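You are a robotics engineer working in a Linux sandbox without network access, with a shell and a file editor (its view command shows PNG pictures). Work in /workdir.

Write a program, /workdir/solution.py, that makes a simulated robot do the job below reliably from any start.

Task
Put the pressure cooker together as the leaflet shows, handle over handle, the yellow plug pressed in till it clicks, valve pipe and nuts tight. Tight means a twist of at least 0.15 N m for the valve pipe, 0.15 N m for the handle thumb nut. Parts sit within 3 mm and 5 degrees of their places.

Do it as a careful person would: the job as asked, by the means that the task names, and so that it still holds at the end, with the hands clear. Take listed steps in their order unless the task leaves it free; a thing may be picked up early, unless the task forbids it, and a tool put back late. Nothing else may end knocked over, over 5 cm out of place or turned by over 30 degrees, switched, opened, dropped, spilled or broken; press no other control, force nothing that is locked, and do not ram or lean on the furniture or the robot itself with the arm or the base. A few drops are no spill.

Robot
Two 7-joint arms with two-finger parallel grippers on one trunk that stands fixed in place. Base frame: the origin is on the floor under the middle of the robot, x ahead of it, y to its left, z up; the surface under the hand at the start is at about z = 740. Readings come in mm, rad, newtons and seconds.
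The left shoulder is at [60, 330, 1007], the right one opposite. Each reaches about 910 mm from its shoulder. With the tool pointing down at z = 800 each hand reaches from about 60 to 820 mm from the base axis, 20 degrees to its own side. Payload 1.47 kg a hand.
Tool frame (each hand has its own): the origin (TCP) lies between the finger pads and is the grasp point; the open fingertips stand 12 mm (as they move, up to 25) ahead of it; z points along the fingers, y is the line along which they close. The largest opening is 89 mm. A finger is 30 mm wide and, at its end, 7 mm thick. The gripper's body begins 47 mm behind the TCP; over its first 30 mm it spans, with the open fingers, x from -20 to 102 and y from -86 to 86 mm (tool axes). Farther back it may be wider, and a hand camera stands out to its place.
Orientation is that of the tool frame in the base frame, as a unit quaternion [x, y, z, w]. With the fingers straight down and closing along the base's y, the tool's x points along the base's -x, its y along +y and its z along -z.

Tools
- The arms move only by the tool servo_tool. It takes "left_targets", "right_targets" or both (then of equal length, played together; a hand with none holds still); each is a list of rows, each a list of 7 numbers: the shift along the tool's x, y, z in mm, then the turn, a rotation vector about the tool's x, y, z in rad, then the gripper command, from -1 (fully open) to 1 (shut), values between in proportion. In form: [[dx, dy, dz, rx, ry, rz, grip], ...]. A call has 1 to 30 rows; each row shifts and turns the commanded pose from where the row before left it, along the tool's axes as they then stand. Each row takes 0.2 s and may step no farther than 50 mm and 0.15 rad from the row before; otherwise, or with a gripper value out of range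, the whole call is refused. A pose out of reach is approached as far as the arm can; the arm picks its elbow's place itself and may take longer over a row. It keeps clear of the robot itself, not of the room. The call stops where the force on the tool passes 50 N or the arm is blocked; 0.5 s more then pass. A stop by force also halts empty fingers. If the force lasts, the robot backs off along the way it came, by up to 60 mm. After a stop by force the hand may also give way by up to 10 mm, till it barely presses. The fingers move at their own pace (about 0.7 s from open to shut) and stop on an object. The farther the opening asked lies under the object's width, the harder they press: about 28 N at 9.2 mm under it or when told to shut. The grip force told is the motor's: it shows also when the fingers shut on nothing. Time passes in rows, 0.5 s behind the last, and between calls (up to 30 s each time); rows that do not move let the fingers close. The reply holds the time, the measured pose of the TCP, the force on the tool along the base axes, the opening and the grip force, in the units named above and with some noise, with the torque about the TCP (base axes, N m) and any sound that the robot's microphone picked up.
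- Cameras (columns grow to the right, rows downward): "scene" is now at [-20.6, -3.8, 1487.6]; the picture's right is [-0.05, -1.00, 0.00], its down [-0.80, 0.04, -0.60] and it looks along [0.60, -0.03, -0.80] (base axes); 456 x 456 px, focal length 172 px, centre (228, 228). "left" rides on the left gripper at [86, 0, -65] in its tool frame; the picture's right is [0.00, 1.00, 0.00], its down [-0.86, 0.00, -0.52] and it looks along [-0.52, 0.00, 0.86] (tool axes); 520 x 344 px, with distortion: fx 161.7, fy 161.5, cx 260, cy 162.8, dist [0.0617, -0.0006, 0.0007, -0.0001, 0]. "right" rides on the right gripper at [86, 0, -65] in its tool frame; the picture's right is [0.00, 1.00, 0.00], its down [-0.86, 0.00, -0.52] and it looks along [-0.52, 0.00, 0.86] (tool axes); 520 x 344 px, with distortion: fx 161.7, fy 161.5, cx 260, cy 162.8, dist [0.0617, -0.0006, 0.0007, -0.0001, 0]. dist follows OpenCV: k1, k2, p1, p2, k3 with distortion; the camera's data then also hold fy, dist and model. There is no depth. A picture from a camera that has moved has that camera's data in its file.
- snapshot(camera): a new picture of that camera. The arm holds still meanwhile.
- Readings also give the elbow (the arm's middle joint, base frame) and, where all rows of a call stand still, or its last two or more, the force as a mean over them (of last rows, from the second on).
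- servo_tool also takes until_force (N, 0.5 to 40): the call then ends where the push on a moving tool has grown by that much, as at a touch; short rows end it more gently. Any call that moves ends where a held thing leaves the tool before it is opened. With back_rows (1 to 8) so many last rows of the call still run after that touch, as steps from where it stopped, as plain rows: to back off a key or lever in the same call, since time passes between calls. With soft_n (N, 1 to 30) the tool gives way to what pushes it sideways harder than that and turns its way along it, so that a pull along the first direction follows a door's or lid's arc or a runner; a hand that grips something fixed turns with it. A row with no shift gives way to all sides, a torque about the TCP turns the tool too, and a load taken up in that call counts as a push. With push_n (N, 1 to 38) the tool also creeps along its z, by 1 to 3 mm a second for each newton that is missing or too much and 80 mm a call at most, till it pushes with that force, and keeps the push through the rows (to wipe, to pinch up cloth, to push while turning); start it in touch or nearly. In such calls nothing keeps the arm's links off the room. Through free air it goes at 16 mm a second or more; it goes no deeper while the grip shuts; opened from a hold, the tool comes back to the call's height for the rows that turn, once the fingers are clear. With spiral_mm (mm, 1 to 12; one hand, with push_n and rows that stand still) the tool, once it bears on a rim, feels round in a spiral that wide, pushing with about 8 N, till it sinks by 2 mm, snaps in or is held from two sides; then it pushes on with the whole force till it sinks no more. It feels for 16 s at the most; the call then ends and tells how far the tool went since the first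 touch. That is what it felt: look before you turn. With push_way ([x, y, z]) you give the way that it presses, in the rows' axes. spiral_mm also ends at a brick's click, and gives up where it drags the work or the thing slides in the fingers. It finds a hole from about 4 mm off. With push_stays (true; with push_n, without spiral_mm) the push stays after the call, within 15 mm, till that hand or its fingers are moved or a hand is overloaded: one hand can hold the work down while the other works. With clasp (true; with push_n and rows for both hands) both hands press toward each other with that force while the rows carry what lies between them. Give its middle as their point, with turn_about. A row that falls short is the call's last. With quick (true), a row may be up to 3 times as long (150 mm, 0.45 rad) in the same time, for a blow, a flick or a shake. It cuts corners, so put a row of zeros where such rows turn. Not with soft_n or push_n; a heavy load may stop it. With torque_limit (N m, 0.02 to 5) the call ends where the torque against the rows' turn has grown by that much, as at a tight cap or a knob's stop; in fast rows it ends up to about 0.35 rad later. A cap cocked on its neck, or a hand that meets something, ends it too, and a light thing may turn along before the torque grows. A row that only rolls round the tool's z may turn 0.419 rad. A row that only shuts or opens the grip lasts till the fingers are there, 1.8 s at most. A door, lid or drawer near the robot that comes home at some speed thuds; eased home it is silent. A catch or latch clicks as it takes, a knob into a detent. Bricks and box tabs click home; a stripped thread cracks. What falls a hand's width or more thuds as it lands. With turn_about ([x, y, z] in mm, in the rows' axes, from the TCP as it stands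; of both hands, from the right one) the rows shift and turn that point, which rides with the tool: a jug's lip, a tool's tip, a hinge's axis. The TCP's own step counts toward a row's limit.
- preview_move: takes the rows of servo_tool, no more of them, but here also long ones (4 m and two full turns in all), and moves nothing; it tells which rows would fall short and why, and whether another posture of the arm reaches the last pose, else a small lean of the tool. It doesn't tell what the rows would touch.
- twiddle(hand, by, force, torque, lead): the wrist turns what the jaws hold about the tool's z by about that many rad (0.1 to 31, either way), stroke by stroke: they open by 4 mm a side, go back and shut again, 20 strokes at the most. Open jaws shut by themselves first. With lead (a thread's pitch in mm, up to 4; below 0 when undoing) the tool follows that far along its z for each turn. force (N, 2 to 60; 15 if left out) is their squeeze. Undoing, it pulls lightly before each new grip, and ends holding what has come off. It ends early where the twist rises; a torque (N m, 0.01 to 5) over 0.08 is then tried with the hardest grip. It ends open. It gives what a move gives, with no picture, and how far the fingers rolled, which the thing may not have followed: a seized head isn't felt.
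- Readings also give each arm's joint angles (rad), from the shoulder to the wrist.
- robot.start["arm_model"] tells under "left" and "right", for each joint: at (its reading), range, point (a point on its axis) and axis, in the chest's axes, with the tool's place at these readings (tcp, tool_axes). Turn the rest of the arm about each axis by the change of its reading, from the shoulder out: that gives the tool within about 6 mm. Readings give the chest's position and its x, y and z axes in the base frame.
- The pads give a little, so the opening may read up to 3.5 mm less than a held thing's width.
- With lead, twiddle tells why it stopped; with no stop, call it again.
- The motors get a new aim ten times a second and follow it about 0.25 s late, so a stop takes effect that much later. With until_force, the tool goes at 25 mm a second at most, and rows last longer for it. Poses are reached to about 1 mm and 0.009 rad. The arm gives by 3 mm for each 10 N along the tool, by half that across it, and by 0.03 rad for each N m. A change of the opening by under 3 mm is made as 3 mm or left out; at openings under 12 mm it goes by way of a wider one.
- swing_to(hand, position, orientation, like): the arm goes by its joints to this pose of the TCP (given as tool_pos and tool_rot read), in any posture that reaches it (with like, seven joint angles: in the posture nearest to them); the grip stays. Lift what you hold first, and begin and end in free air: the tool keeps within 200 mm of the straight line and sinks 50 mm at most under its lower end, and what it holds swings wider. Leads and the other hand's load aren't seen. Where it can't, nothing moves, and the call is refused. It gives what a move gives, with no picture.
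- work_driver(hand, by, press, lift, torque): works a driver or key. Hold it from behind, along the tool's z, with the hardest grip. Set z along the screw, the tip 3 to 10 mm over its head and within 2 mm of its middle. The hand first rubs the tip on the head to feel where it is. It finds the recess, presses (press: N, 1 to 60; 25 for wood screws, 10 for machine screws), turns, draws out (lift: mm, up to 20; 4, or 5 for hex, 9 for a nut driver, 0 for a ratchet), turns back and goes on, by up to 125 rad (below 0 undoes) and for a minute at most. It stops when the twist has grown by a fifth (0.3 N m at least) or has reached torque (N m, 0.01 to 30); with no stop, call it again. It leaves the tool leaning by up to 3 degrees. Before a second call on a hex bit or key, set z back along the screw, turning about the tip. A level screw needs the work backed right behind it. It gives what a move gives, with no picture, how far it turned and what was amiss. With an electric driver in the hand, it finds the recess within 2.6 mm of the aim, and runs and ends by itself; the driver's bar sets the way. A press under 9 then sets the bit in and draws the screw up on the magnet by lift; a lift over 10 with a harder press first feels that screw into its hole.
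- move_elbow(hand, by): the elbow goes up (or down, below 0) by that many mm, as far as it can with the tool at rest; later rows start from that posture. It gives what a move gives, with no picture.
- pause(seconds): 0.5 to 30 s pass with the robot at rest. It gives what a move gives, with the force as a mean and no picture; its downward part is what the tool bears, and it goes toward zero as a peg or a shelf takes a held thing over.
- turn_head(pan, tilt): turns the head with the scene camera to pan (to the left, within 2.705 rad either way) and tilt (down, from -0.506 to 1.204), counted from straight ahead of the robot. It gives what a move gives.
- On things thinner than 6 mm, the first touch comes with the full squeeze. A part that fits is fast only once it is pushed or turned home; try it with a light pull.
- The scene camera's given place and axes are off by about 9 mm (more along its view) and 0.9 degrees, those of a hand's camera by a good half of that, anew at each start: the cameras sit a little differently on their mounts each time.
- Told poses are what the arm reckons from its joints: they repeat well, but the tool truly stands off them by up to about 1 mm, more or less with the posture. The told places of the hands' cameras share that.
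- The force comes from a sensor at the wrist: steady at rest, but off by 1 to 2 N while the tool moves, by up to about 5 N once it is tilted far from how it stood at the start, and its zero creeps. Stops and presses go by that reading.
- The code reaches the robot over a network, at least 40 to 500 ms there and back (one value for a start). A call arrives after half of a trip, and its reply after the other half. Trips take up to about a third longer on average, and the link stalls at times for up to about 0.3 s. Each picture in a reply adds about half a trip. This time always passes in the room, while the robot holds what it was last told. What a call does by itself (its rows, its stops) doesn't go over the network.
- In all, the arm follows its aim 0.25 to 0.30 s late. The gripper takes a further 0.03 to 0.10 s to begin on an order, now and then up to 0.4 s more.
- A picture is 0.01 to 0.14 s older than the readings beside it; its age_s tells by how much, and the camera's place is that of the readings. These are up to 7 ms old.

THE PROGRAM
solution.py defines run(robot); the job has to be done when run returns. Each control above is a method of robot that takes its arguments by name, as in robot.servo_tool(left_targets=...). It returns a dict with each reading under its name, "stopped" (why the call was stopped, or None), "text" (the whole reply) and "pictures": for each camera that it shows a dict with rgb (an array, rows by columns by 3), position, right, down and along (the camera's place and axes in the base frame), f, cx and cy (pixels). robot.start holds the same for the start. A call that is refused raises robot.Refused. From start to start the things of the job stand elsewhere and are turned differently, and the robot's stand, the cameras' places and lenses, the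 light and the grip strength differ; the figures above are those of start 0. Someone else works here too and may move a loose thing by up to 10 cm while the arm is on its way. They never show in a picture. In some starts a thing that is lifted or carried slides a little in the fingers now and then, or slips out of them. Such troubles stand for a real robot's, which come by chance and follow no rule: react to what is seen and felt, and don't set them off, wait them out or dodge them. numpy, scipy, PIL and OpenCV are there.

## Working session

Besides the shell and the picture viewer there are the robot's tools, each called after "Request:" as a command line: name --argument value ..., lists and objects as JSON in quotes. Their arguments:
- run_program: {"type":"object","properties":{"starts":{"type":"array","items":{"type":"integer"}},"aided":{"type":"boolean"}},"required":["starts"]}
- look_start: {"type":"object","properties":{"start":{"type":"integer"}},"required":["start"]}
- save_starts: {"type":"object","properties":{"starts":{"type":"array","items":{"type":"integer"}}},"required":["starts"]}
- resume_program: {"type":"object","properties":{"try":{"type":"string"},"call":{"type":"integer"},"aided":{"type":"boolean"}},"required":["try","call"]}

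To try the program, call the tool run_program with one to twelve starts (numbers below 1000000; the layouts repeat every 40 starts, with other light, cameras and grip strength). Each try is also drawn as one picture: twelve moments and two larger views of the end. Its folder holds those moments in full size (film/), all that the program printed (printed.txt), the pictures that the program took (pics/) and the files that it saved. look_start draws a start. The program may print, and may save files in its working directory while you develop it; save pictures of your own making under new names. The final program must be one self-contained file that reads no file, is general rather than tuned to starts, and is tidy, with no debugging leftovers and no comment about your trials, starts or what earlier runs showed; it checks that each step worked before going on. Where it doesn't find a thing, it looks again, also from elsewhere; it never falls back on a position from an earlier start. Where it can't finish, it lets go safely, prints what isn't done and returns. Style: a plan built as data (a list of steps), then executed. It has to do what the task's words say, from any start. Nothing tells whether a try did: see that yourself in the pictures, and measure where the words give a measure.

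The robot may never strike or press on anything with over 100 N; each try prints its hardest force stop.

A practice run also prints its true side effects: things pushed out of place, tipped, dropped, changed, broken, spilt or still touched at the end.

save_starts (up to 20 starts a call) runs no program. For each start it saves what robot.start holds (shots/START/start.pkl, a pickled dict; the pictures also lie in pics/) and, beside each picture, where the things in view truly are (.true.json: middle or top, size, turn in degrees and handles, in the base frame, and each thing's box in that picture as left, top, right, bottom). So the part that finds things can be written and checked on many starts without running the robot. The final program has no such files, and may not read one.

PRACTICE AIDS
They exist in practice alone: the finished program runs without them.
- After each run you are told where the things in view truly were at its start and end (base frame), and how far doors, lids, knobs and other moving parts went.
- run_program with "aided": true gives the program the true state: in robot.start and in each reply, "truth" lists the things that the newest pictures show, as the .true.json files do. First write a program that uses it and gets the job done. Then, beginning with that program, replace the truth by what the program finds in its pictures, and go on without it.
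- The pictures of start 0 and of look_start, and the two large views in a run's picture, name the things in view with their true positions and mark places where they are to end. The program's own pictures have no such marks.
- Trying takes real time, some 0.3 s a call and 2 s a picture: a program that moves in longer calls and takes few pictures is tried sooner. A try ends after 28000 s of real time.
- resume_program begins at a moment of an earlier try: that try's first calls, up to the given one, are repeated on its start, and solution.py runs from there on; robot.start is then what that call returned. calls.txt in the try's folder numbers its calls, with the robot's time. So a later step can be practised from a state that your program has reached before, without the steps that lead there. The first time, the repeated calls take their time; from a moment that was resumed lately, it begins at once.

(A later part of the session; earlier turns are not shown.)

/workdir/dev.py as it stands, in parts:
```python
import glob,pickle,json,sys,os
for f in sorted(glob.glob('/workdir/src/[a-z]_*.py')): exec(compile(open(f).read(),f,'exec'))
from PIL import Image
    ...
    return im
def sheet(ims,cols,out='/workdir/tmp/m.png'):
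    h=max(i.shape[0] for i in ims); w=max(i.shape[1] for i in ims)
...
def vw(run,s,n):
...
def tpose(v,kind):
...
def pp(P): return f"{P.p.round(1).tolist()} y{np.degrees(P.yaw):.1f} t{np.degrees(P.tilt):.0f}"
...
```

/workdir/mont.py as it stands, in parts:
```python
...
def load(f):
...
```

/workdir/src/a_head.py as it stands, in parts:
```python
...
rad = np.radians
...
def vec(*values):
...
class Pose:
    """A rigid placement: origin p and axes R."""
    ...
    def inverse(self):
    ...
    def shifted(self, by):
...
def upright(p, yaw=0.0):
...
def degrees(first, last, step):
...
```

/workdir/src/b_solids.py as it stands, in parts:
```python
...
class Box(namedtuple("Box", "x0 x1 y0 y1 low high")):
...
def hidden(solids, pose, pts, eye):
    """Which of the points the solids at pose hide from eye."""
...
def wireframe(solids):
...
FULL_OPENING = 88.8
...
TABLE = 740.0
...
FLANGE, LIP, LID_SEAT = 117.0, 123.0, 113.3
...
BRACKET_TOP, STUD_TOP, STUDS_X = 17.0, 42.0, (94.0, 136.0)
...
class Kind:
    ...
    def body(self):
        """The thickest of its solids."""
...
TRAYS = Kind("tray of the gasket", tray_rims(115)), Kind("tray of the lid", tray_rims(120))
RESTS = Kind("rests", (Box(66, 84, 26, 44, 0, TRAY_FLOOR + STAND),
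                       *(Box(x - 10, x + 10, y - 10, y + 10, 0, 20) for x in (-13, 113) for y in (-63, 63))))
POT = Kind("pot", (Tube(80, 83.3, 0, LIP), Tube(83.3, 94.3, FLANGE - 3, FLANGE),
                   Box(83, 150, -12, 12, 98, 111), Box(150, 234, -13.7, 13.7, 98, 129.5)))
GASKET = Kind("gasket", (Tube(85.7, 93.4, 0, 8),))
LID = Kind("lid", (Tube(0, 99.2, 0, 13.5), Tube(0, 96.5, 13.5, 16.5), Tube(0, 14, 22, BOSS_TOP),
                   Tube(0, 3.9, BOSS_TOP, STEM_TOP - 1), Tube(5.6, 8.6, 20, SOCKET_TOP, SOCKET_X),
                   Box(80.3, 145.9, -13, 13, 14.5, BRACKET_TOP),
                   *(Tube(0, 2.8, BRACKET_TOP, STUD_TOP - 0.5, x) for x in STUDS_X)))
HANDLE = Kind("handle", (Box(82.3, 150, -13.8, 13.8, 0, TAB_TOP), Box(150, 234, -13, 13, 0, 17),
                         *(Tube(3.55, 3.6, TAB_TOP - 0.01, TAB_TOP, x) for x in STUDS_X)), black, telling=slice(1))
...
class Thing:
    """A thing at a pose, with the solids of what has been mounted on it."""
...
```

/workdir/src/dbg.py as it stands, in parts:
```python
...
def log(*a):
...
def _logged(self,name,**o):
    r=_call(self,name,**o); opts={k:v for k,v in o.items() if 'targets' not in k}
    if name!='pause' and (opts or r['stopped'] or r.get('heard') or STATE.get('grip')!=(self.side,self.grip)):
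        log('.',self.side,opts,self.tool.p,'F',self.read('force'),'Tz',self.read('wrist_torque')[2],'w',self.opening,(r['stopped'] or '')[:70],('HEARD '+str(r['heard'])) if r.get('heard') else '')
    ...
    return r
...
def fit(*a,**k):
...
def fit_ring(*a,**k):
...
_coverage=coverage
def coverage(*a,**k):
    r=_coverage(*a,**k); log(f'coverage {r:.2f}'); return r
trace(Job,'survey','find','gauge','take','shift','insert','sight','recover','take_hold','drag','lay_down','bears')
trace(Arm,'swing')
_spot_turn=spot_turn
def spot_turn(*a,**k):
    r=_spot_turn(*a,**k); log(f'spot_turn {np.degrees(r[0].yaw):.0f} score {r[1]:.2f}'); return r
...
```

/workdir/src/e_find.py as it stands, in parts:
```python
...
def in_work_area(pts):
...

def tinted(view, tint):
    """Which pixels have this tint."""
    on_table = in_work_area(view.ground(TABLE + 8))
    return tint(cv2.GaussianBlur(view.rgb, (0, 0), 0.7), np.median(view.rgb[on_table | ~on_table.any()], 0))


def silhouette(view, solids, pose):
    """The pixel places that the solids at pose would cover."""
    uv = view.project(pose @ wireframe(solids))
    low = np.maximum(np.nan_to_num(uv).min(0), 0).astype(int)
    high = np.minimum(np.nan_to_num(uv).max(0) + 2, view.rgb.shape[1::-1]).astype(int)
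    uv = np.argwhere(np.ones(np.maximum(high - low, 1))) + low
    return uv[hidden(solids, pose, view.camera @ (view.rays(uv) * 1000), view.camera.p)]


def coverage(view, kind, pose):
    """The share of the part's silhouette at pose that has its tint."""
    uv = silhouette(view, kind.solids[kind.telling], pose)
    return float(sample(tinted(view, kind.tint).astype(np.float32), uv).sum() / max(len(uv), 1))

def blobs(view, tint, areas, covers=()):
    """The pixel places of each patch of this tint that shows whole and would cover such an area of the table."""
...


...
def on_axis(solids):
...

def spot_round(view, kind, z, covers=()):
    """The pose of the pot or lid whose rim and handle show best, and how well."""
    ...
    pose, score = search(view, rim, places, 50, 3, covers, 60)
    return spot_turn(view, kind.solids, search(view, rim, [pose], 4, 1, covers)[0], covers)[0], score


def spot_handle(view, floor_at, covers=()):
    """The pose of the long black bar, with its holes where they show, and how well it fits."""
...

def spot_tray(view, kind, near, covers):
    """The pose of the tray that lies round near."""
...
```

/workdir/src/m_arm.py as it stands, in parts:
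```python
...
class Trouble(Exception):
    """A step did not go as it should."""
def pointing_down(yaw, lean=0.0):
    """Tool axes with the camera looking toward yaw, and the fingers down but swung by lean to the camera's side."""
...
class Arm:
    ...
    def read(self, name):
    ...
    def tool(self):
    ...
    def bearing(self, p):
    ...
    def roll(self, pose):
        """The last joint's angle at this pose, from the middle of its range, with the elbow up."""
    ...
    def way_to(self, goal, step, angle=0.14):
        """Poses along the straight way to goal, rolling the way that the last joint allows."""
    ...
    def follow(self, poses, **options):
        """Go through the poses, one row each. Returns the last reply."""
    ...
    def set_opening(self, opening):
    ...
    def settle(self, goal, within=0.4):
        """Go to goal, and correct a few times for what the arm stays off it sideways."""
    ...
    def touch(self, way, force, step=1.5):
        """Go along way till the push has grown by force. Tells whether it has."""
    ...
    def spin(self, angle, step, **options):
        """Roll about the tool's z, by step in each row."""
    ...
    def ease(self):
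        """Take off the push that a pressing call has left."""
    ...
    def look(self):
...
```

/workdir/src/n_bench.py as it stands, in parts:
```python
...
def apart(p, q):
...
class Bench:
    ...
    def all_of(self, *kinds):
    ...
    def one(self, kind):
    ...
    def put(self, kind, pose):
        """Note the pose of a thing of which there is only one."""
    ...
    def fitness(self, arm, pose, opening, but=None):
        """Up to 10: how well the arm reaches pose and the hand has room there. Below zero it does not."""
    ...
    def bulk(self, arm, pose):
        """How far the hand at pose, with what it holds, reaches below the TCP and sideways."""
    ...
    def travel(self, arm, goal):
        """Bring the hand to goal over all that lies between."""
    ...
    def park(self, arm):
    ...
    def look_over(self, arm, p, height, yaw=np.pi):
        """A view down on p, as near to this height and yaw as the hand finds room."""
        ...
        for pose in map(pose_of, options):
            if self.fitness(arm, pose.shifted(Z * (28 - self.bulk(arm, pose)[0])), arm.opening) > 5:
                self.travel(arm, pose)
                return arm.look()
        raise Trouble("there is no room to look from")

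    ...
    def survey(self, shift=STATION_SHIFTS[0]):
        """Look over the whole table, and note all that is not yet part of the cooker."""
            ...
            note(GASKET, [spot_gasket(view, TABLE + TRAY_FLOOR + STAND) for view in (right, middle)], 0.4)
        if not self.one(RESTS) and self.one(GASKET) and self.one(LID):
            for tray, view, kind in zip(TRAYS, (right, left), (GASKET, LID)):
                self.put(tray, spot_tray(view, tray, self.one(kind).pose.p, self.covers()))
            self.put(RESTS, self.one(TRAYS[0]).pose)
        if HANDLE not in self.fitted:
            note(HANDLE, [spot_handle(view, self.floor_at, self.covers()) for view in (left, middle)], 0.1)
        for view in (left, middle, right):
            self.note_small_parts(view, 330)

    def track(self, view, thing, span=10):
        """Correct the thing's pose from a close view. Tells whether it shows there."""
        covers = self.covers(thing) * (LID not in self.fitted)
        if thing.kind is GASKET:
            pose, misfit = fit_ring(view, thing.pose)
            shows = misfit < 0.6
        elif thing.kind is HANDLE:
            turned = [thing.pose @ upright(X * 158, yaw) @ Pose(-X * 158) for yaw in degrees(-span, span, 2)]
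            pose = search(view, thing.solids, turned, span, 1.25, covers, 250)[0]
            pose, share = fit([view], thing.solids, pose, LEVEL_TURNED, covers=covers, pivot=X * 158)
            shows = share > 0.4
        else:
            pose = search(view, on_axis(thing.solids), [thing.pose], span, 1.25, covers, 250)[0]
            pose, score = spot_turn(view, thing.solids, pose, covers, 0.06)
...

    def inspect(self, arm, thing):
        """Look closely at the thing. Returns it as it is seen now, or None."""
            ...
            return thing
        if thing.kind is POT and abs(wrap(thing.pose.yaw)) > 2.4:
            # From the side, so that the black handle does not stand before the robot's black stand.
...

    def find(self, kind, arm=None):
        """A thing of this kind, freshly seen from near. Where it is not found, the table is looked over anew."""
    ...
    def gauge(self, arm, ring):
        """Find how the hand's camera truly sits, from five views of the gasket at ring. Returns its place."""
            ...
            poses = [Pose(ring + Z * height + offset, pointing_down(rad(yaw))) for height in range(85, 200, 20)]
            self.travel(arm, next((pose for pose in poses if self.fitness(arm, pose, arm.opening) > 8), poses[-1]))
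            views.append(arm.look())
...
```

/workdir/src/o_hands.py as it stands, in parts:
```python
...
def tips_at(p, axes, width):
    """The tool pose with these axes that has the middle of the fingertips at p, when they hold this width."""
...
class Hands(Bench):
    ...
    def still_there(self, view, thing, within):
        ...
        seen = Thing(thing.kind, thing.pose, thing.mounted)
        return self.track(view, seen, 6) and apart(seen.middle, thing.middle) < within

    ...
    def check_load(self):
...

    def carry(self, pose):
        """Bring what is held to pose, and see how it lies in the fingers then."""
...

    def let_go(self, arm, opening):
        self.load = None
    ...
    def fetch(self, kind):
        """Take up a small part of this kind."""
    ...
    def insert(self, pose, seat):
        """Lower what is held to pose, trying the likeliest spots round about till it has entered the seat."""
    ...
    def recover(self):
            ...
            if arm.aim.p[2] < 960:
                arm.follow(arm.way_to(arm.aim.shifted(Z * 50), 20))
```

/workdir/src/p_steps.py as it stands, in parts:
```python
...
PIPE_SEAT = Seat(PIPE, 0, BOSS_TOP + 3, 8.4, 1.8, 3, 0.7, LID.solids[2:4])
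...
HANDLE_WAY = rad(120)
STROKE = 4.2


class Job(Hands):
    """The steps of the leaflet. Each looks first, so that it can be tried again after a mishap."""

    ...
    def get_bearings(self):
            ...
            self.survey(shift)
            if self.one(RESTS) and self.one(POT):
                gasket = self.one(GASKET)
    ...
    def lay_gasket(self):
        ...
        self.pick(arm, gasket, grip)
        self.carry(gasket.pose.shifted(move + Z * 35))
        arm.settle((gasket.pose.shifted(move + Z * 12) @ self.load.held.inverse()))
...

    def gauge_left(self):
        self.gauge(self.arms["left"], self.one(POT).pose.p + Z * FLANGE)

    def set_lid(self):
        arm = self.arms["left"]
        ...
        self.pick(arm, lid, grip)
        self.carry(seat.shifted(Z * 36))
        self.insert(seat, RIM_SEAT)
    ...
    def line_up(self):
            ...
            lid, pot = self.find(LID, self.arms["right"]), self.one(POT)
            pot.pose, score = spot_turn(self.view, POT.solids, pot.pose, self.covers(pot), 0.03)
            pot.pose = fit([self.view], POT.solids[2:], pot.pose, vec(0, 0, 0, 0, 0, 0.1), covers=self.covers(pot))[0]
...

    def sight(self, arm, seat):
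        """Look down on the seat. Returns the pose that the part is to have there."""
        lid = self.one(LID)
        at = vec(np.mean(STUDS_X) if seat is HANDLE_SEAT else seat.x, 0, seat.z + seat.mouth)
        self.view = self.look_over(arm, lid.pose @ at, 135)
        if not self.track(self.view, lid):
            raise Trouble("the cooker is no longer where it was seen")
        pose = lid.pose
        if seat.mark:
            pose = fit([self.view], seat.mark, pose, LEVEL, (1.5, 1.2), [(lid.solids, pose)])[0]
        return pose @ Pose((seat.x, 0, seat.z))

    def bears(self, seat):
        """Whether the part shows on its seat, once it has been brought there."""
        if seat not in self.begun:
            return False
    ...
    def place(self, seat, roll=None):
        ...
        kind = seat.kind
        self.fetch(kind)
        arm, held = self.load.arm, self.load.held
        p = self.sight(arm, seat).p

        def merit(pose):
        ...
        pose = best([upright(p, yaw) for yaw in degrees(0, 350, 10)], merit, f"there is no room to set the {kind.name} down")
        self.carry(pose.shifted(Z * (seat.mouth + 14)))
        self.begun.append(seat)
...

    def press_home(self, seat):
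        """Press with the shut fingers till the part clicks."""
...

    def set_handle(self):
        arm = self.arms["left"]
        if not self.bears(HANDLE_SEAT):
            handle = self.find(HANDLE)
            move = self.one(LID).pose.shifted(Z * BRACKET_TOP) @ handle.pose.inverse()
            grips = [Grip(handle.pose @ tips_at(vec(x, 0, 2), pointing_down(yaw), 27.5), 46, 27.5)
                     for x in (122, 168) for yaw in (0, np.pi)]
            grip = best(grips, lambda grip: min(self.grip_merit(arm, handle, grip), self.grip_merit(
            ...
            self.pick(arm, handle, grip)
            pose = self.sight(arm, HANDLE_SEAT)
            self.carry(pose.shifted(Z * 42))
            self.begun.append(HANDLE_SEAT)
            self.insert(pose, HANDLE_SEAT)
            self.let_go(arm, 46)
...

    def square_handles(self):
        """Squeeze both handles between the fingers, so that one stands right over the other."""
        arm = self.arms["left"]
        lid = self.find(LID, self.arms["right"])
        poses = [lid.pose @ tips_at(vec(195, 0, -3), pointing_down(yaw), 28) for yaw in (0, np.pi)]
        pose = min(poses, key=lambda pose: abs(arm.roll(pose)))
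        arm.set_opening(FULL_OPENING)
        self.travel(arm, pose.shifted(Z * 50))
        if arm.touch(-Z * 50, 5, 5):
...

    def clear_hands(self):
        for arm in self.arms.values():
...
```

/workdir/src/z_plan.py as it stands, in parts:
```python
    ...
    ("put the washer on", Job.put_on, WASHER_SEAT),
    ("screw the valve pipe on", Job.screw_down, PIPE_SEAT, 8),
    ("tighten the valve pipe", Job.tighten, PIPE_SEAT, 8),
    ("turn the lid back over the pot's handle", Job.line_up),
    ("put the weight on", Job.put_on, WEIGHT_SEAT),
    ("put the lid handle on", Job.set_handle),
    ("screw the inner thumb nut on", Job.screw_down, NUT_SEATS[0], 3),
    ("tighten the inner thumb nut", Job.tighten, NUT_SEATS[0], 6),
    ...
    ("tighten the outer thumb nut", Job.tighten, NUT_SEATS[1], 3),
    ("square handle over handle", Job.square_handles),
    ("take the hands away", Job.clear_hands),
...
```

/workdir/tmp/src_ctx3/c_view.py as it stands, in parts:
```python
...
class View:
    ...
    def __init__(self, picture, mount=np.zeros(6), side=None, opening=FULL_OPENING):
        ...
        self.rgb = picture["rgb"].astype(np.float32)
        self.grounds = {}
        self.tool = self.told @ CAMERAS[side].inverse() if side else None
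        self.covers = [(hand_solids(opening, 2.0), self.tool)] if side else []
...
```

```bash
cd /workdir && cat > tmp/ed.py <<'EOF'
def sub(path,a,b,cnt=1):
    path='/workdir/src/'+path; s=open(path).read(); assert a in s,(path,a); open(path,'w').write(s.replace(a,b,cnt))
def between(path,a,b,new):
    path='/workdir/src/'+path; s=open(path).read(); i=s.index(a); j=s.index(b,i) if b else len(s); open(path,'w').write(s[:i]+new+s[j:])
B,C,D,E,A,N,H,P,ZP='b_solids.py c_view.py d_ring.py e_find.py m_arm.py n_bench.py o_hands.py p_steps.py z_plan.py'.split()
EOF
python3 - <<'EOF'
import sys; sys.path.insert(0,'/workdir/tmp')
from ed import *
sub(B,'Box(150, 234, -13.7, 13.7, 98, 129.5)))','Box(150, 234, -13.7, 13.7, 98, 129.5)), black, telling=slice(3, 4))')
sub(C,'        self.grounds = {}\n','        self.grounds, self.masks = {}, {}\n')
between(E,'def tinted(','def blobs(','''def tinted(view, tint):
    """Which pixels have this tint."""
    if tint not in view.masks:
        on_table = in_work_area(view.ground(TABLE + 8))
        view.masks[tint] = tint(cv2.GaussianBlur(view.rgb, (0, 0), 0.7), np.median(view.rgb[on_table | ~on_table.any()], 0))
    return view.masks[tint]


def coverage(view, kind, pose):
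    """The share of the thing's silhouette at pose that has its tint."""
    solids = kind.solids[kind.telling]
    uv = np.maximum(np.nan_to_num(view.project(pose @ wireframe(solids))), 0).astype(int)
    (left, top), (right, bottom) = uv.min(0), uv.max(0) + 2
    inside = hidden(solids, pose, view.ground(TABLE - 5)[top:bottom, left:right], view.camera.p)
    return float(tinted(view, kind.tint)[top:bottom, left:right][inside].sum() / max(inside.sum(), 40))


''')
between(E,'def spot_turn(','def spot_round(','''def spot_turn(view, thing, pose, covers=(), bias=0.0):
    """The pose turned about its axis so that what is off the thing's axis shows best, and how well it does.

    bias is the score by which another turn has to beat the present one.
    """
    boxes = tuple(solid for solid in thing.solids if isinstance(solid, Box))
    rods = [tuple(solid for solid in thing.solids if isinstance(solid, Tube) and side * solid.x > 0) for side in (-1, 1)]
    covers, turns = [(on_axis(thing.solids), pose), *covers], degrees(-180, 178, 2)
    poses = [pose @ upright(np.zeros(3), angle) for angle in turns]
    scores = np.mean([[search(view, group, [turned], 0, 1, covers)[1] for turned in poses]
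                      for group in (boxes, *rods) if group], 0)
    if thing.kind.tint:
        scores *= [coverage(view, thing.kind, turned) for turned in poses]
    choice = np.argmax(scores + bias * (np.abs(turns) < 0.1))
    return poses[choice], float(scores[choice])


''')
sub(E,'spot_turn(view, kind.solids, search(view, rim, [pose], 4, 1, covers)[0], covers)[0], score','spot_turn(view, Thing(kind, pose), search(view, rim, [pose], 4, 1, covers)[0], covers)[0], score')
between(N,'        if not self.one(RESTS) and','        if HANDLE not in self.fitted','''        for tray, view, kind in zip(TRAYS, (right, left), (GASKET, LID)):
            if self.one(tray):
                self.put(tray, spot_tray(view, tray, self.one(tray).pose.p, 12, self.covers()))
            elif self.one(kind):
                self.put(tray, spot_tray(view, tray, self.one(kind).pose.p - X * 45, 100, self.covers()))
        if self.one(TRAYS[0]):
            self.put(RESTS, self.one(TRAYS[0]).pose)
''')
between(E,'def spot_tray(',None,'''def spot_tray(view, kind, near, span, covers):
    """The pose of the tray whose middle lies within span of near."""
    poses = [upright((near[0], near[1], TABLE), yaw) for yaw in degrees(-24, 24, 2)]
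    pose = search(view, kind.solids, poses, span, min(4, span / 6), covers, 70)[0]
    return fit([view], kind.solids, pose, LEVEL_TURNED, covers=covers)[0]

''')
between(N,'    def track(','    def inspect(','''    def track(self, view, thing, span, all_round=False):
        """Correct the thing's pose from a close view, its turn by a little or all round. Tells whether it shows there."""
        covers = self.covers(thing) * (LID not in self.fitted)
        if thing.kind is GASKET:
            pose, misfit = fit_ring(view, thing.pose)
            shows = misfit < 0.6
        elif all_round:
            pose = search(view, on_axis(thing.solids), [thing.pose], span, 1.25, covers, 250)[0]
            pose, score = spot_turn(view, thing, pose, covers, 0.06)
            pose, share = fit([view], thing.solids, pose, LEVEL_TURNED, covers=covers)
            shows = share > 0.35 and score > 0.08
        else:
            pivot = X * 158 * (thing.kind is HANDLE)
            turned = [thing.pose @ upright(pivot, yaw) @ Pose(-pivot) for yaw in degrees(-span, span, 2)]
            pose = search(view, thing.solids, turned, span, 1.25, covers, 250)[0]
            pose, share = fit([view], thing.solids, pose, LEVEL_TURNED, covers=covers, pivot=pivot)
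            shows = share > 0.35
        if shows:
            thing.pose = pose
            if thing.kind is LID and LID in self.fitted:
                self.one(POT).pose.p = pose.p - Z * LID_SEAT
        return shows

    def look_across(self, arm, thing, p, height):
        """A view down on p with the thing's length across the picture, where it is widest."""
        yaws = thing.pose.yaw + vec(1, -1) * np.pi / 2
        return self.look_over(arm, p, height, min(yaws, key=lambda yaw: abs(arm.roll(Pose(p, pointing_down(yaw))))))

''')
between(N,'        if thing.kind is POT and abs(','    def find(','''        if thing.kind is GASKET:
            view = self.look_over(arm, thing.middle, 190)
        elif thing.kind is HANDLE:
            view = self.look_across(arm, thing, thing.middle, 190)
            thing.pose = spot_handle(view, self.floor_at, self.covers())[0] or thing.pose
        else:
            view = self.look_across(arm, thing, thing.pose @ vec(55, 0, LIP if thing.kind is POT else 15), 200)
        return thing if self.track(view, thing, 14, thing.kind in (POT, LID)) else None

''')
sub(N,'''                self.travel(arm, pose)
                return arm.look()''','''                self.travel(arm, pose)
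                self.view = arm.look()
                return self.view''')
sub(N,'self.fitness(arm, pose.shifted(Z * (28 - self.bulk(arm, pose)[0])), arm.opening)','self.fitness(arm, pose, arm.opening)')
between(H,'    def carry(','    def let_go(','''    def carry(self, pose, to):
        """Bring what is held to pose, over the thing to, and see that both are as they should be."""
        arm, thing, grip, held = self.load
        self.travel(arm, pose @ held.inverse())
        self.check_load()
        view = arm.look()
        self.regard(view)
        view.covers.append((thing.solids, pose))
        if thing.kind is not LID and not self.still_there(view, to, 5):
            raise Trouble(f"the {to.kind.name} is no longer where it was seen")

    def regard(self, view):
        pass

''')
sub(H,'''        return self.track(view, seen, 6) and apart(seen.middle, thing.middle) < within''','''        pivot = X * 158 * (thing.kind is HANDLE)
        return self.track(view, seen, 6) and apart(seen.pose @ pivot, thing.pose @ pivot) < within''')
sub(P,'self.carry(gasket.pose.shifted(move + Z * 35))','self.carry(gasket.pose.shifted(move + Z * 35), pot)')
sub(P,'self.carry(seat.shifted(Z * 36))','self.carry(seat.shifted(Z * 36), pot)')
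sub(P,'''    def gauge_left(self):
        self.gauge(self.arms["left"], self.one(POT).pose.p + Z * FLANGE)
''','''    def gauge_left(self):
        self.gauge(self.arms["left"], self.one(POT).pose.p + Z * FLANGE)
        self.survey()
''')
sub(P,'spot_turn(self.view, POT.solids, pot.pose, self.covers(pot), 0.03)','spot_turn(self.view, pot, pot.pose, self.covers(pot), 0.03)')
sub(P,'if self.one(RESTS) and self.one(POT):','if len(self.all_of(POT, GASKET, LID)) == 3:')
between(P,'    def sight(','    def bears(','''    def sight(self, arm, seat):
        """Look down on the seat. Returns the pose that the part is to have there."""
        lid = self.one(LID)
        at = vec(np.mean(STUDS_X) if seat is HANDLE_SEAT else seat.x, 0, seat.z + seat.mouth)
        for _ in range(2):
            view = self.look_across(arm, lid, lid.pose @ at, 135)
            if self.track(view, lid, 10, True):
                pose = lid.pose
                if seat.mark:
                    pose = fit([view], seat.mark, pose, LEVEL, (1.5, 1.2), [(lid.solids, pose)])[0]
                return pose @ Pose((seat.x, 0, seat.z))
            self.find(LID, arm)
        raise Trouble(f"the seat of the {seat.kind.name} does not show")

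''')
sub(P,'''        self.fetch(kind)
        arm, held = self.load.arm, self.load.held
        p = self.sight(arm, seat).p
''','''        p = self.sight(self.arms["right"], seat).p
        self.fetch(kind)
        arm, held = self.load.arm, self.load.held
''')
sub(P,'self.carry(pose.shifted(Z * (seat.mouth + 14)))','self.carry(pose.shifted(Z * (seat.mouth + 14)), self.one(LID))')
between(P,'    def press_home(','    def set_handle(','''    def feel_top(self, pose, kind):
        """Set the shut fingers on top of the part that should be at pose. Returns by how much it stands higher."""
        arm = self.arms["right"]
        top = tips_at(pose @ (Z * kind.height), pointing_down(pose.yaw + np.pi / 2), 0)
        arm.set_opening(0)
        self.travel(arm, top.shifted(Z * 14))
        arm.settle(arm.aim, 0.6)
        arm.touch(-Z * 18, 4)
        return arm.tool.p[2] - top.p[2]

    def press_home(self, seat):
        """Press the part till it clicks."""
        arm = self.arms["right"]
        proud = self.feel_top(self.sight(arm, seat), seat.kind) - arm.tool.p[2]
        arm.follow([arm.aim] * 12, push_n=37)
        arm.ease()
        proud += arm.tool.p[2]
        self.let_go(arm, 40)
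        if abs(proud) > (2.5 if arm.clicks else 1):
            raise Trouble(f"the {seat.kind.name} is not home")

    def hold_handles(self, x, z, lean):
        """Shut the left hand on the lid's bracket or the handles, with the wrist leaning outward."""
        arm = self.arms["left"]
        pose = self.one(LID).pose @ tips_at(vec(x, 0, z), pointing_down(np.pi, -lean), 27)
        arm.set_opening(FULL_OPENING)
        arm.move(pose @ Pose(-Z * 130), pose @ Pose(-Z * 65))
        if arm.touch(pose.p - arm.aim.p, 6, 5):
            raise Trouble("the fingers met something on their way to the handles")
        arm.set_opening(0)
        if abs(arm.opening - 27) > 2.5:
            raise Trouble("the fingers missed the handles")

    def leave_handles(self):
        arm = self.arms["left"]
        arm.set_opening(60)
        arm.move(arm.aim @ Pose(-Z * 100))
        self.park(arm)

    def take_hold(self, grip, kind):
        """Shut the right hand at grip. Tells whether the part is there."""
        arm = self.arms["right"]
        arm.settle(grip, 0.7)
        arm.set_opening(0)
        return abs(arm.opening - kind.width) < 2.5

    def screw_on(self, seat, push, hold):
        """Set the part on its thread, turn it down, and tighten it while the left hand holds the cooker."""
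        arm, kind = self.arms["right"], seat.kind

        def grip_at(p, yaw):
            return tips_at(vec(*p[:2], TABLE + LID_SEAT + seat.z + kind.body.low + 3), pointing_down(yaw), kind.width)

        def first_grip(p):
            return grip_at(p, arm.bearing(p) + np.pi + STROKE / 2)

        def regrip():
            grip = first_grip(self.sight(arm, seat).p)
            arm.set_opening(kind.width + 9)
            self.travel(arm, grip.shifted(Z * 35))
            if self.take_hold(grip, kind):
                return True
            self.let_go(arm, kind.width + 9)
            return False

        if not (seat in self.begun and regrip()):
            placer = self.place(seat, -STROKE / 2)
            if placer is not arm or arm.tool.R[2, 2] > -0.99:
                self.let_go(placer, kind.width + 12)
                if not regrip():
                    raise Trouble(f"the {kind.name} is not on its thread")
        self.load, axis = None, arm.tool.p
        for _ in range(24):
            down = arm.spin(STROKE / 2 - arm.roll(arm.aim), 0.2, torque_limit=0.08, push_n=push)["stopped"]
            arm.ease()
            arm.set_opening(kind.width + 9)
            if down:
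                break
            arm.spin(-STROKE / 2 - arm.roll(arm.aim), 0.4)
            if not self.take_hold(first_grip(axis), kind):
                raise Trouble(f"the {kind.name} is not on its thread")
        arm.move(arm.aim.shifted(Z * 35))
        pose = self.sight(arm, seat)
        self.tighten(grip_at(pose.p, pose.yaw + 0.25), kind, hold)
        if abs(self.feel_top(pose, kind)) > 2.5:
            raise Trouble(f"the {kind.name} is not down on its seat")
        self.let_go(arm, 40)
        self.mount(seat)

    def tighten(self, grip, kind, hold):
        """Turn the part in small steps till the wrist feels that it is tight."""
        arm = self.arms["right"]
        self.travel(arm, grip.shifted(Z * 35))
        self.hold_handles(*hold)
        for _ in range(4):
            arm.move(grip)
            rest = twist = arm.twist()
            if not self.take_hold(grip, kind):
                raise Trouble(f"the {kind.name} is not on its thread")
            for _ in range(6):
                if twist - rest < TIGHT:
                    arm.spin(0.08, 0.08)
                    twist = arm.read("wrist_torque")[2]
            arm.set_opening(kind.width + 9)
            if twist - rest >= TIGHT:
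                self.leave_handles()
                return arm.move(arm.aim.shifted(Z * 35))
        raise Trouble(f"the {kind.name} did not get tight")

''')
sub(P,'STROKE = 4.2\n','STROKE = 4.2\nTIGHT = 0.21\n# Where the left hand holds the cooker: the fingertips\' x and z on the lid, and the lean of the wrist.\nBY_BRACKET, BY_HANDLES = (125, 5, rad(20)), (218, -3, rad(35))\n')
sub(P,'''            handle = self.find(HANDLE)
            move = self.one(LID).pose.shifted(Z * BRACKET_TOP) @ handle.pose.inverse()
''','''            pose = self.sight(arm, HANDLE_SEAT)
            handle = self.find(HANDLE)
            move = pose @ handle.pose.inverse()
''')
sub(P,'''            pose = self.sight(arm, HANDLE_SEAT)
            self.carry(pose.shifted(Z * 42))''','''            self.carry(pose.shifted(Z * 42), self.one(LID))''')
sub(P,'for x in (122, 168) for yaw','for x in (122, 145, 168) for yaw')
between(P,'    def square_handles(','    def clear_hands(','''    def square_handles(self):
        """Squeeze both handles between the fingers, so that one stands right over the other."""
        self.find(LID, self.arms["right"])
        self.park(self.arms["right"])
        self.hold_handles(*BY_HANDLES)
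        self.leave_handles()

''')
between(ZP,'    ("screw the valve pipe on"','    ("turn the lid back','    ("screw the valve pipe tight", Job.screw_on, PIPE_SEAT, 8, BY_BRACKET),\n')
between(ZP,'    ("screw the inner','    ("square','''    ("screw the inner thumb nut tight", Job.screw_on, NUT_SEATS[0], 3, BY_HANDLES),
    ("screw the outer thumb nut tight", Job.screw_on, NUT_SEATS[1], 2, BY_HANDLES),
''')
sub(H,'arm.follow(arm.way_to(arm.aim.shifted(Z * 50), 20))','arm.follow(arm.way_to(arm.aim.shifted(Z * 50 - arm.aim.R[:, 2] * 30 * (arm.aim.R[2, 2] < -0.5)), 20))')
sub('dbg.py',"'take_hold','drag'","'feel_top','tighten','hold_handles','drag'")
sub('dbg.py',"if name!='pause' and (opts or","if name!='pause' and (opts or any(f.name=='tighten' for f in traceback.extract_stack()[-8:]) and self.grip>.9 or")
sub('dbg.py',"r=_coverage(*a,**k); log(f'coverage {r:.2f}'); return r","r=_coverage(*a,**k)\n    if a[1] is not POT: log(f'coverage {r:.2f}')\n    return r")
EOF
./build.sh tmp/x0.py; python3 -c "
from dev import *
import time
for s,n in ((7,9),(22,9),(3,9),(5,9),(30,9),(7,3),(22,3),(3,3)):
    v=vw(32,s,n); P=Thing(POT,tpose(v,POT)); t=time.time(); r=spot_turn(v,P,upright(P.pose.p,1.0)); print(s,n,pp(P.pose),pp(r[0]),round(r[1],2),round(time.time()-t,1))
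"
```

```text
7 9 [605.9, 9.2, 740.0] y-15.0 t0 [605.9, 9.2, 740.0] y-170.7 t0 0.12 0.5
22 9 [582.6, 22.4, 740.0] y-22.0 t0 [582.6, 22.4, 740.0] y-168.7 t0 0.16 0.5
3 9 [744.2, -19.9, 740.0] y-160.0 t0 [744.2, -19.9, 740.0] y-160.7 t0 0.27 0.5
5 9 [617.0, 147.5, 740.0] y-90.0 t0 [617.0, 147.5, 740.0] y-90.7 t0 0.24 0.4
30 9 [639.9, 153.3, 740.0] y-94.0 t0 [639.9, 153.3, 740.0] y-94.7 t0 0.22 0.5
7 3 [605.9, 9.2, 740.0] y-15.0 t0 [605.9, 9.2, 740.0] y-14.7 t0 0.47 0.5
22 3 [582.6, 22.4, 740.0] y-22.0 t0 [582.6, 22.4, 740.0] y-20.7 t0 0.32 0.5
3 3 [744.2, -19.9, 740.0] y-160.0 t0 [744.2, -19.9, 740.0] y-160.7 t0 0.32 0.4
```

Request:
run_program --starts '[3,7,13,22,30,35]' --aided true

```text
start 3: the program ran to its end; ended at 1372 s after 792 calls; force stops 0; side effects: none; picture: runs/033_start3/film.png
truly, at the start (base frame, mm): small pressure cooker pot middle [678.0, -44.0, 805.0], turned -160.0 degrees; lid gasket middle [665.0, -335.0, 756.0], turned -90.0 degrees; small pressure cooker lid middle [658.0, 340.0, 767.0], turned 166.0 degrees; valve washer middle [690.0, -300.0, 753.0], turned -90.0 degrees; valve weight middle [625.0, -335.0, 757.0], turned -90.0 degrees; lid handle middle [511.0, 377.0, 753.0], turned -104.0 degrees; safety plug middle [515.0, -335.0, 754.0], turned -90.0 degrees; valve pipe middle [685.0, -370.0, 759.0], turned -90.0 degrees; handle thumb nut middle [484.0, -273.0, 752.0], turned -23.0 degrees; handle thumb nut middle [525.0, -405.0, 752.0], turned -32.0 degrees; beige tray middle [615.0, -335.0, 746.0], turned -90.0 degrees
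truly, at the end (base frame, mm): small pressure cooker pot middle [525.0, 61.0, 805.0], turned 123.0 degrees; small pressure cooker lid middle [552.0, 21.0, 876.0], turned 124.0 degrees; valve weight middle [565.0, 2.0, 919.0], turned -88.0 degrees; lid handle middle [477.0, 134.0, 879.0], turned 123.0 degrees; handle thumb nut middle [512.0, 80.0, 890.0], turned 84.0 degrees; handle thumb nut middle [489.0, 115.0, 890.0], turned 11.0 degrees; beige tray middle [615.0, -335.0, 746.0], turned -90.0 degrees; brown tray middle [632.0, 347.0, 746.0], turned -104.0 degrees; yellow t-shirt middle [711.0, -601.0, 762.0], its own corners (two of the hem, then the upper outer ends) [[661.0, -624.0, 743.0], [716.0, -595.0, 742.0], [744.0, -662.0, 741.0], [668.0, -486.0, 741.0]], the middle of its top edge [757.0, -565.0, 742.0], 22% lying open
screw the outer thumb nut tight: the nut did not get tight
screw the outer thumb nut tight: the nut did not get tight
screw the outer thumb nut tight: the nut did not get tight
The pressure cooker is put together.

start 7: the program ran to its end; ended at 1460 s after 836 calls; force stops 0; side effects: none; picture: runs/033_start7/film.png
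truly, at the start (base frame, mm): small pressure cooker pot middle [674.0, -9.0, 805.0], turned -15.0 degrees; lid gasket middle [715.0, -335.0, 756.0], turned -90.0 degrees; small pressure cooker lid middle [694.0, 282.0, 767.0], turned 179.0 degrees; valve washer middle [740.0, -300.0, 753.0], turned -90.0 degrees; valve weight middle [675.0, -335.0, 757.0], turned -90.0 degrees; lid handle middle [542.0, 284.0, 753.0], turned -91.0 degrees; safety plug middle [561.0, -358.0, 752.0], turned -177.0 degrees; valve pipe middle [825.0, -194.0, 751.0], turned -154.0 degrees; handle thumb nut middle [534.0, -183.0, 748.0], turned 26.0 degrees; handle thumb nut middle [560.0, -395.0, 752.0], turned -90.0 degrees; brown tray middle [667.0, 283.0, 746.0], turned -91.0 degrees
truly, at the end (base frame, mm): small pressure cooker pot middle [528.0, 43.0, 805.0], turned 118.0 degrees; small pressure cooker lid middle [549.0, -1.0, 876.0], turned 118.0 degrees; valve washer middle [561.0, -21.0, 890.0], turned -91.0 degrees; valve weight middle [560.0, -21.0, 919.0], turned -92.0 degrees; lid handle middle [486.0, 120.0, 879.0], turned 117.0 degrees; handle thumb nut middle [534.0, -113.0, 748.0], turned 92.0 degrees; beige tray middle [665.0, -335.0, 746.0], turned -90.0 degrees; brown tray middle [667.0, 283.0, 746.0], turned -91.0 degrees
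set the lid on: the lid slipped out of the fingers
screw the valve pipe tight: the right arm did not get through: it fell short
screw the valve pipe tight: the right arm did not get through: stopped in row 4 (right hand): the held thing left the tool; the commanded pose is now the measured one
screw the valve pipe tight: the valve pipe did not go on its seat
screw the outer thumb nut tight: the right arm did not get through: it fell short
screw the outer thumb nut tight: the right arm did not get through: it fell short
screw the outer thumb nut tight: the right arm did not get through: it fell short
screw the outer thumb nut tight: the right arm did not get through: stopped in row 15 (right hand): the held thing left the tool; the commanded pose is now the measured one
Not done: screw the outer thumb nut tight; square handle over handle

start 13: the program ran to its end; ended at 1068 s after 613 calls; force stops 0; side effects: none; picture: runs/033_start13/film.png
truly, at the start (base frame, mm): small pressure cooker pot middle [637.0, 28.0, 805.0], turned -160.0 degrees; lid gasket middle [665.0, -285.0, 756.0], turned -90.0 degrees; small pressure cooker lid middle [655.0, 331.0, 767.0], turned -177.0 degrees; valve washer middle [690.0, -250.0, 753.0], turned -90.0 degrees; valve weight middle [498.0, -371.0, 757.0], turned -60.0 degrees; lid handle middle [504.0, 323.0, 753.0], turned -87.0 degrees; safety plug middle [522.0, -239.0, 752.0], turned -63.0 degrees; valve pipe middle [685.0, -320.0, 759.0], turned -90.0 degrees; handle thumb nut middle [469.0, -219.0, 752.0], turned -111.0 degrees; handle thumb nut middle [544.0, -327.0, 752.0], turned 18.0 degrees; beige tray middle [615.0, -285.0, 746.0], turned -90.0 degrees
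truly, at the end (base frame, mm): small pressure cooker pot middle [505.0, 41.0, 805.0], turned 119.0 degrees; small pressure cooker lid middle [527.0, -2.0, 876.0], turned 119.0 degrees; valve washer middle [538.0, -22.0, 890.0], turned -90.0 degrees; valve weight middle [538.0, -22.0, 919.0], turned 35.0 degrees; lid handle middle [462.0, 117.0, 879.0], turned 119.0 degrees; handle thumb nut middle [473.0, 97.0, 890.0], turned -98.0 degrees; handle thumb nut middle [493.0, 60.0, 890.0], turned 153.0 degrees; brown tray middle [628.0, 330.0, 746.0], turned -87.0 degrees; beige tray middle [615.0, -285.0, 746.0], turned -90.0 degrees; yellow t-shirt middle [712.0, -551.0, 762.0], its own corners (two of the hem, then the upper outer ends) [[661.0, -574.0, 743.0], [716.0, -545.0, 742.0], [744.0, -612.0, 741.0], [668.0, -436.0, 741.0]], the middle of its top edge [757.0, -515.0, 742.0], 22% lying open
The pressure cooker is put together.

start 22: the program ran to its end; ended at 1516 s after 1042 calls; force stops 0; side effects: none; picture: runs/033_start22/film.png
truly, at the start (base frame, mm): small pressure cooker pot middle [648.0, -4.0, 805.0], turned -22.0 degrees; lid gasket middle [665.0, -285.0, 756.0], turned -90.0 degrees; small pressure cooker lid middle [647.0, 323.0, 767.0], turned 176.0 degrees; valve washer middle [690.0, -250.0, 753.0], turned -90.0 degrees; valve weight middle [625.0, -285.0, 757.0], turned -90.0 degrees; lid handle middle [496.0, 333.0, 753.0], turned -94.0 degrees; safety plug middle [513.0, -308.0, 752.0], turned 152.0 degrees; valve pipe middle [685.0, -320.0, 759.0], turned -90.0 degrees; handle thumb nut middle [464.0, -253.0, 752.0], turned -143.0 degrees; handle thumb nut middle [537.0, -242.0, 752.0], turned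 -82.0 degrees; beige tray middle [615.0, -285.0, 746.0], turned -90.0 degrees
truly, at the end (base frame, mm): small pressure cooker pot middle [506.0, 150.0, 805.0], turned 119.0 degrees; small pressure cooker lid middle [528.0, 107.0, 876.0], turned 119.0 degrees; valve washer middle [540.0, 87.0, 890.0], turned -64.0 degrees; valve weight middle [539.0, 87.0, 919.0], turned -90.0 degrees; lid handle middle [462.0, 226.0, 879.0], turned 118.0 degrees; brown tray middle [621.0, 325.0, 746.0], turned -94.0 degrees; beige tray middle [615.0, -286.0, 746.0], turned -90.0 degrees; yellow t-shirt middle [712.0, -551.0, 762.0], its own corners (two of the hem, then the upper outer ends) [[661.0, -574.0, 743.0], [716.0, -545.0, 742.0], [744.0, -612.0, 741.0], [668.0, -436.0, 741.0]], the middle of its top edge [757.0, -515.0, 742.0], 22% lying open
stand the pot within reach: the fingers missed the pot
set the lid on: the lid did not go on its seat
put the lid handle on: the handle did not go on its seat
The pressure cooker is put together.

start 30: the program ran to its end; ended at 996 s after 587 calls; force stops 0; side effects: none; picture: runs/033_start30/film.png
truly, at the start (base frame, mm): small pressure cooker pot middle [635.0, 83.0, 805.0], turned -94.0 degrees; lid gasket middle [665.0, -235.0, 756.0], turned -90.0 degrees; small pressure cooker lid middle [632.0, 429.0, 767.0], turned -4.0 degrees; valve washer middle [690.0, -200.0, 753.0], turned -90.0 degrees; valve weight middle [625.0, -235.0, 757.0], turned -90.0 degrees; lid handle middle [469.0, 421.0, 753.0], turned -91.0 degrees; safety plug middle [523.0, -208.0, 752.0], turned -84.0 degrees; valve pipe middle [685.0, -270.0, 759.0], turned -90.0 degrees; handle thumb nut middle [473.0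, -51.0, 748.0], turned 139.0 degrees; handle thumb nut middle [516.0, -244.0, 752.0], turned 101.0 degrees; beige tray middle [615.0, -235.0, 746.0], turned -90.0 degrees; brown tray middle [594.0, 420.0, 746.0], turned -91.0 degrees
truly, at the end (base frame, mm): small pressure cooker pot middle [498.0, 151.0, 805.0], turned 120.0 degrees; small pressure cooker lid middle [520.0, 108.0, 876.0], turned 119.0 degrees; valve weight middle [532.0, 89.0, 919.0], turned -94.0 degrees; lid handle middle [454.0, 227.0, 879.0], turned 120.0 degrees; handle thumb nut middle [486.0, 170.0, 890.0], turned -25.0 degrees; handle thumb nut middle [465.0, 207.0, 890.0], turned -110.0 degrees; brown tray middle [594.0, 420.0, 746.0], turned -91.0 degrees; yellow t-shirt middle [712.0, -501.0, 762.0], its own corners (two of the hem, then the upper outer ends) [[661.0, -524.0, 743.0], [716.0, -495.0, 742.0], [744.0, -562.0, 741.0], [668.0, -386.0, 741.0]], the middle of its top edge [757.0, -465.0, 742.0], 22% lying open; beige tray middle [615.0, -235.0, 746.0], turned -90.0 degrees
The pressure cooker is put together.

start 35: the program ran to its end; ended at 256 s after 144 calls; force stops 0; side effects: none; picture: runs/033_start35/film.png
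truly, at the start (base frame, mm): small pressure cooker pot middle [681.0, -73.0, 805.0], turned 175.0 degrees; lid gasket middle [665.0, -335.0, 756.0], turned -90.0 degrees; small pressure cooker lid middle [694.0, 295.0, 767.0], turned -30.0 degrees; valve washer middle [690.0, -300.0, 753.0], turned -90.0 degrees; valve weight middle [625.0, -335.0, 757.0], turned -90.0 degrees; lid handle middle [499.0, 372.0, 753.0], turned 76.0 degrees; safety plug middle [551.0, -320.0, 752.0], turned -92.0 degrees; valve pipe middle [685.0, -370.0, 759.0], turned -90.0 degrees; handle thumb nut middle [472.0, -292.0, 752.0], turned -64.0 degrees; handle thumb nut middle [510.0, -395.0, 752.0], turned -90.0 degrees; beige tray middle [615.0, -335.0, 746.0], turned -90.0 degrees
truly, at the end (base frame, mm): small pressure cooker pot middle [504.0, 41.0, 805.0], turned 120.0 degrees; small pressure cooker lid middle [529.0, 0.0, 877.0], turned 120.0 degrees; valve weight middle [625.0, -335.0, 757.0], turned -90.0 degrees; lid handle middle [499.0, 372.0, 753.0], turned 76.0 degrees; valve pipe middle [685.0, -370.0, 759.0], turned -90.0 degrees; handle thumb nut middle [472.0, -292.0, 752.0], turned -64.0 degrees; handle thumb nut middle [510.0, -395.0, 752.0], turned -90.0 degrees; beige tray middle [615.0, -335.0, 746.0], turned -90.0 degrees; brown tray middle [611.0, 305.0, 746.0], turned -103.0 degrees; yellow t-shirt middle [711.0, -601.0, 762.0], its own corners (two of the hem, then the upper outer ends) [[661.0, -624.0, 743.0], [716.0, -595.0, 742.0], [744.0, -662.0, 741.0], [668.0, -486.0, 741.0]], the middle of its top edge [757.0, -565.0, 742.0], 22% lying open
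set the plug in its socket: the right arm did not get through: it fell short
set the plug in its socket: the right arm did not get through: it fell short
set the plug in its socket: the right arm did not get through: it fell short
set the plug in its socket: the right arm did not get through: it fell short
Not done: set the plug in its socket; press the plug home; put the washer on; screw the valve pipe tight; turn the lid back over the pot's handle; put the weight on; put the lid handle on; screw the inner thumb nut tight; screw the outer thumb nut tight; square handle over handle
```

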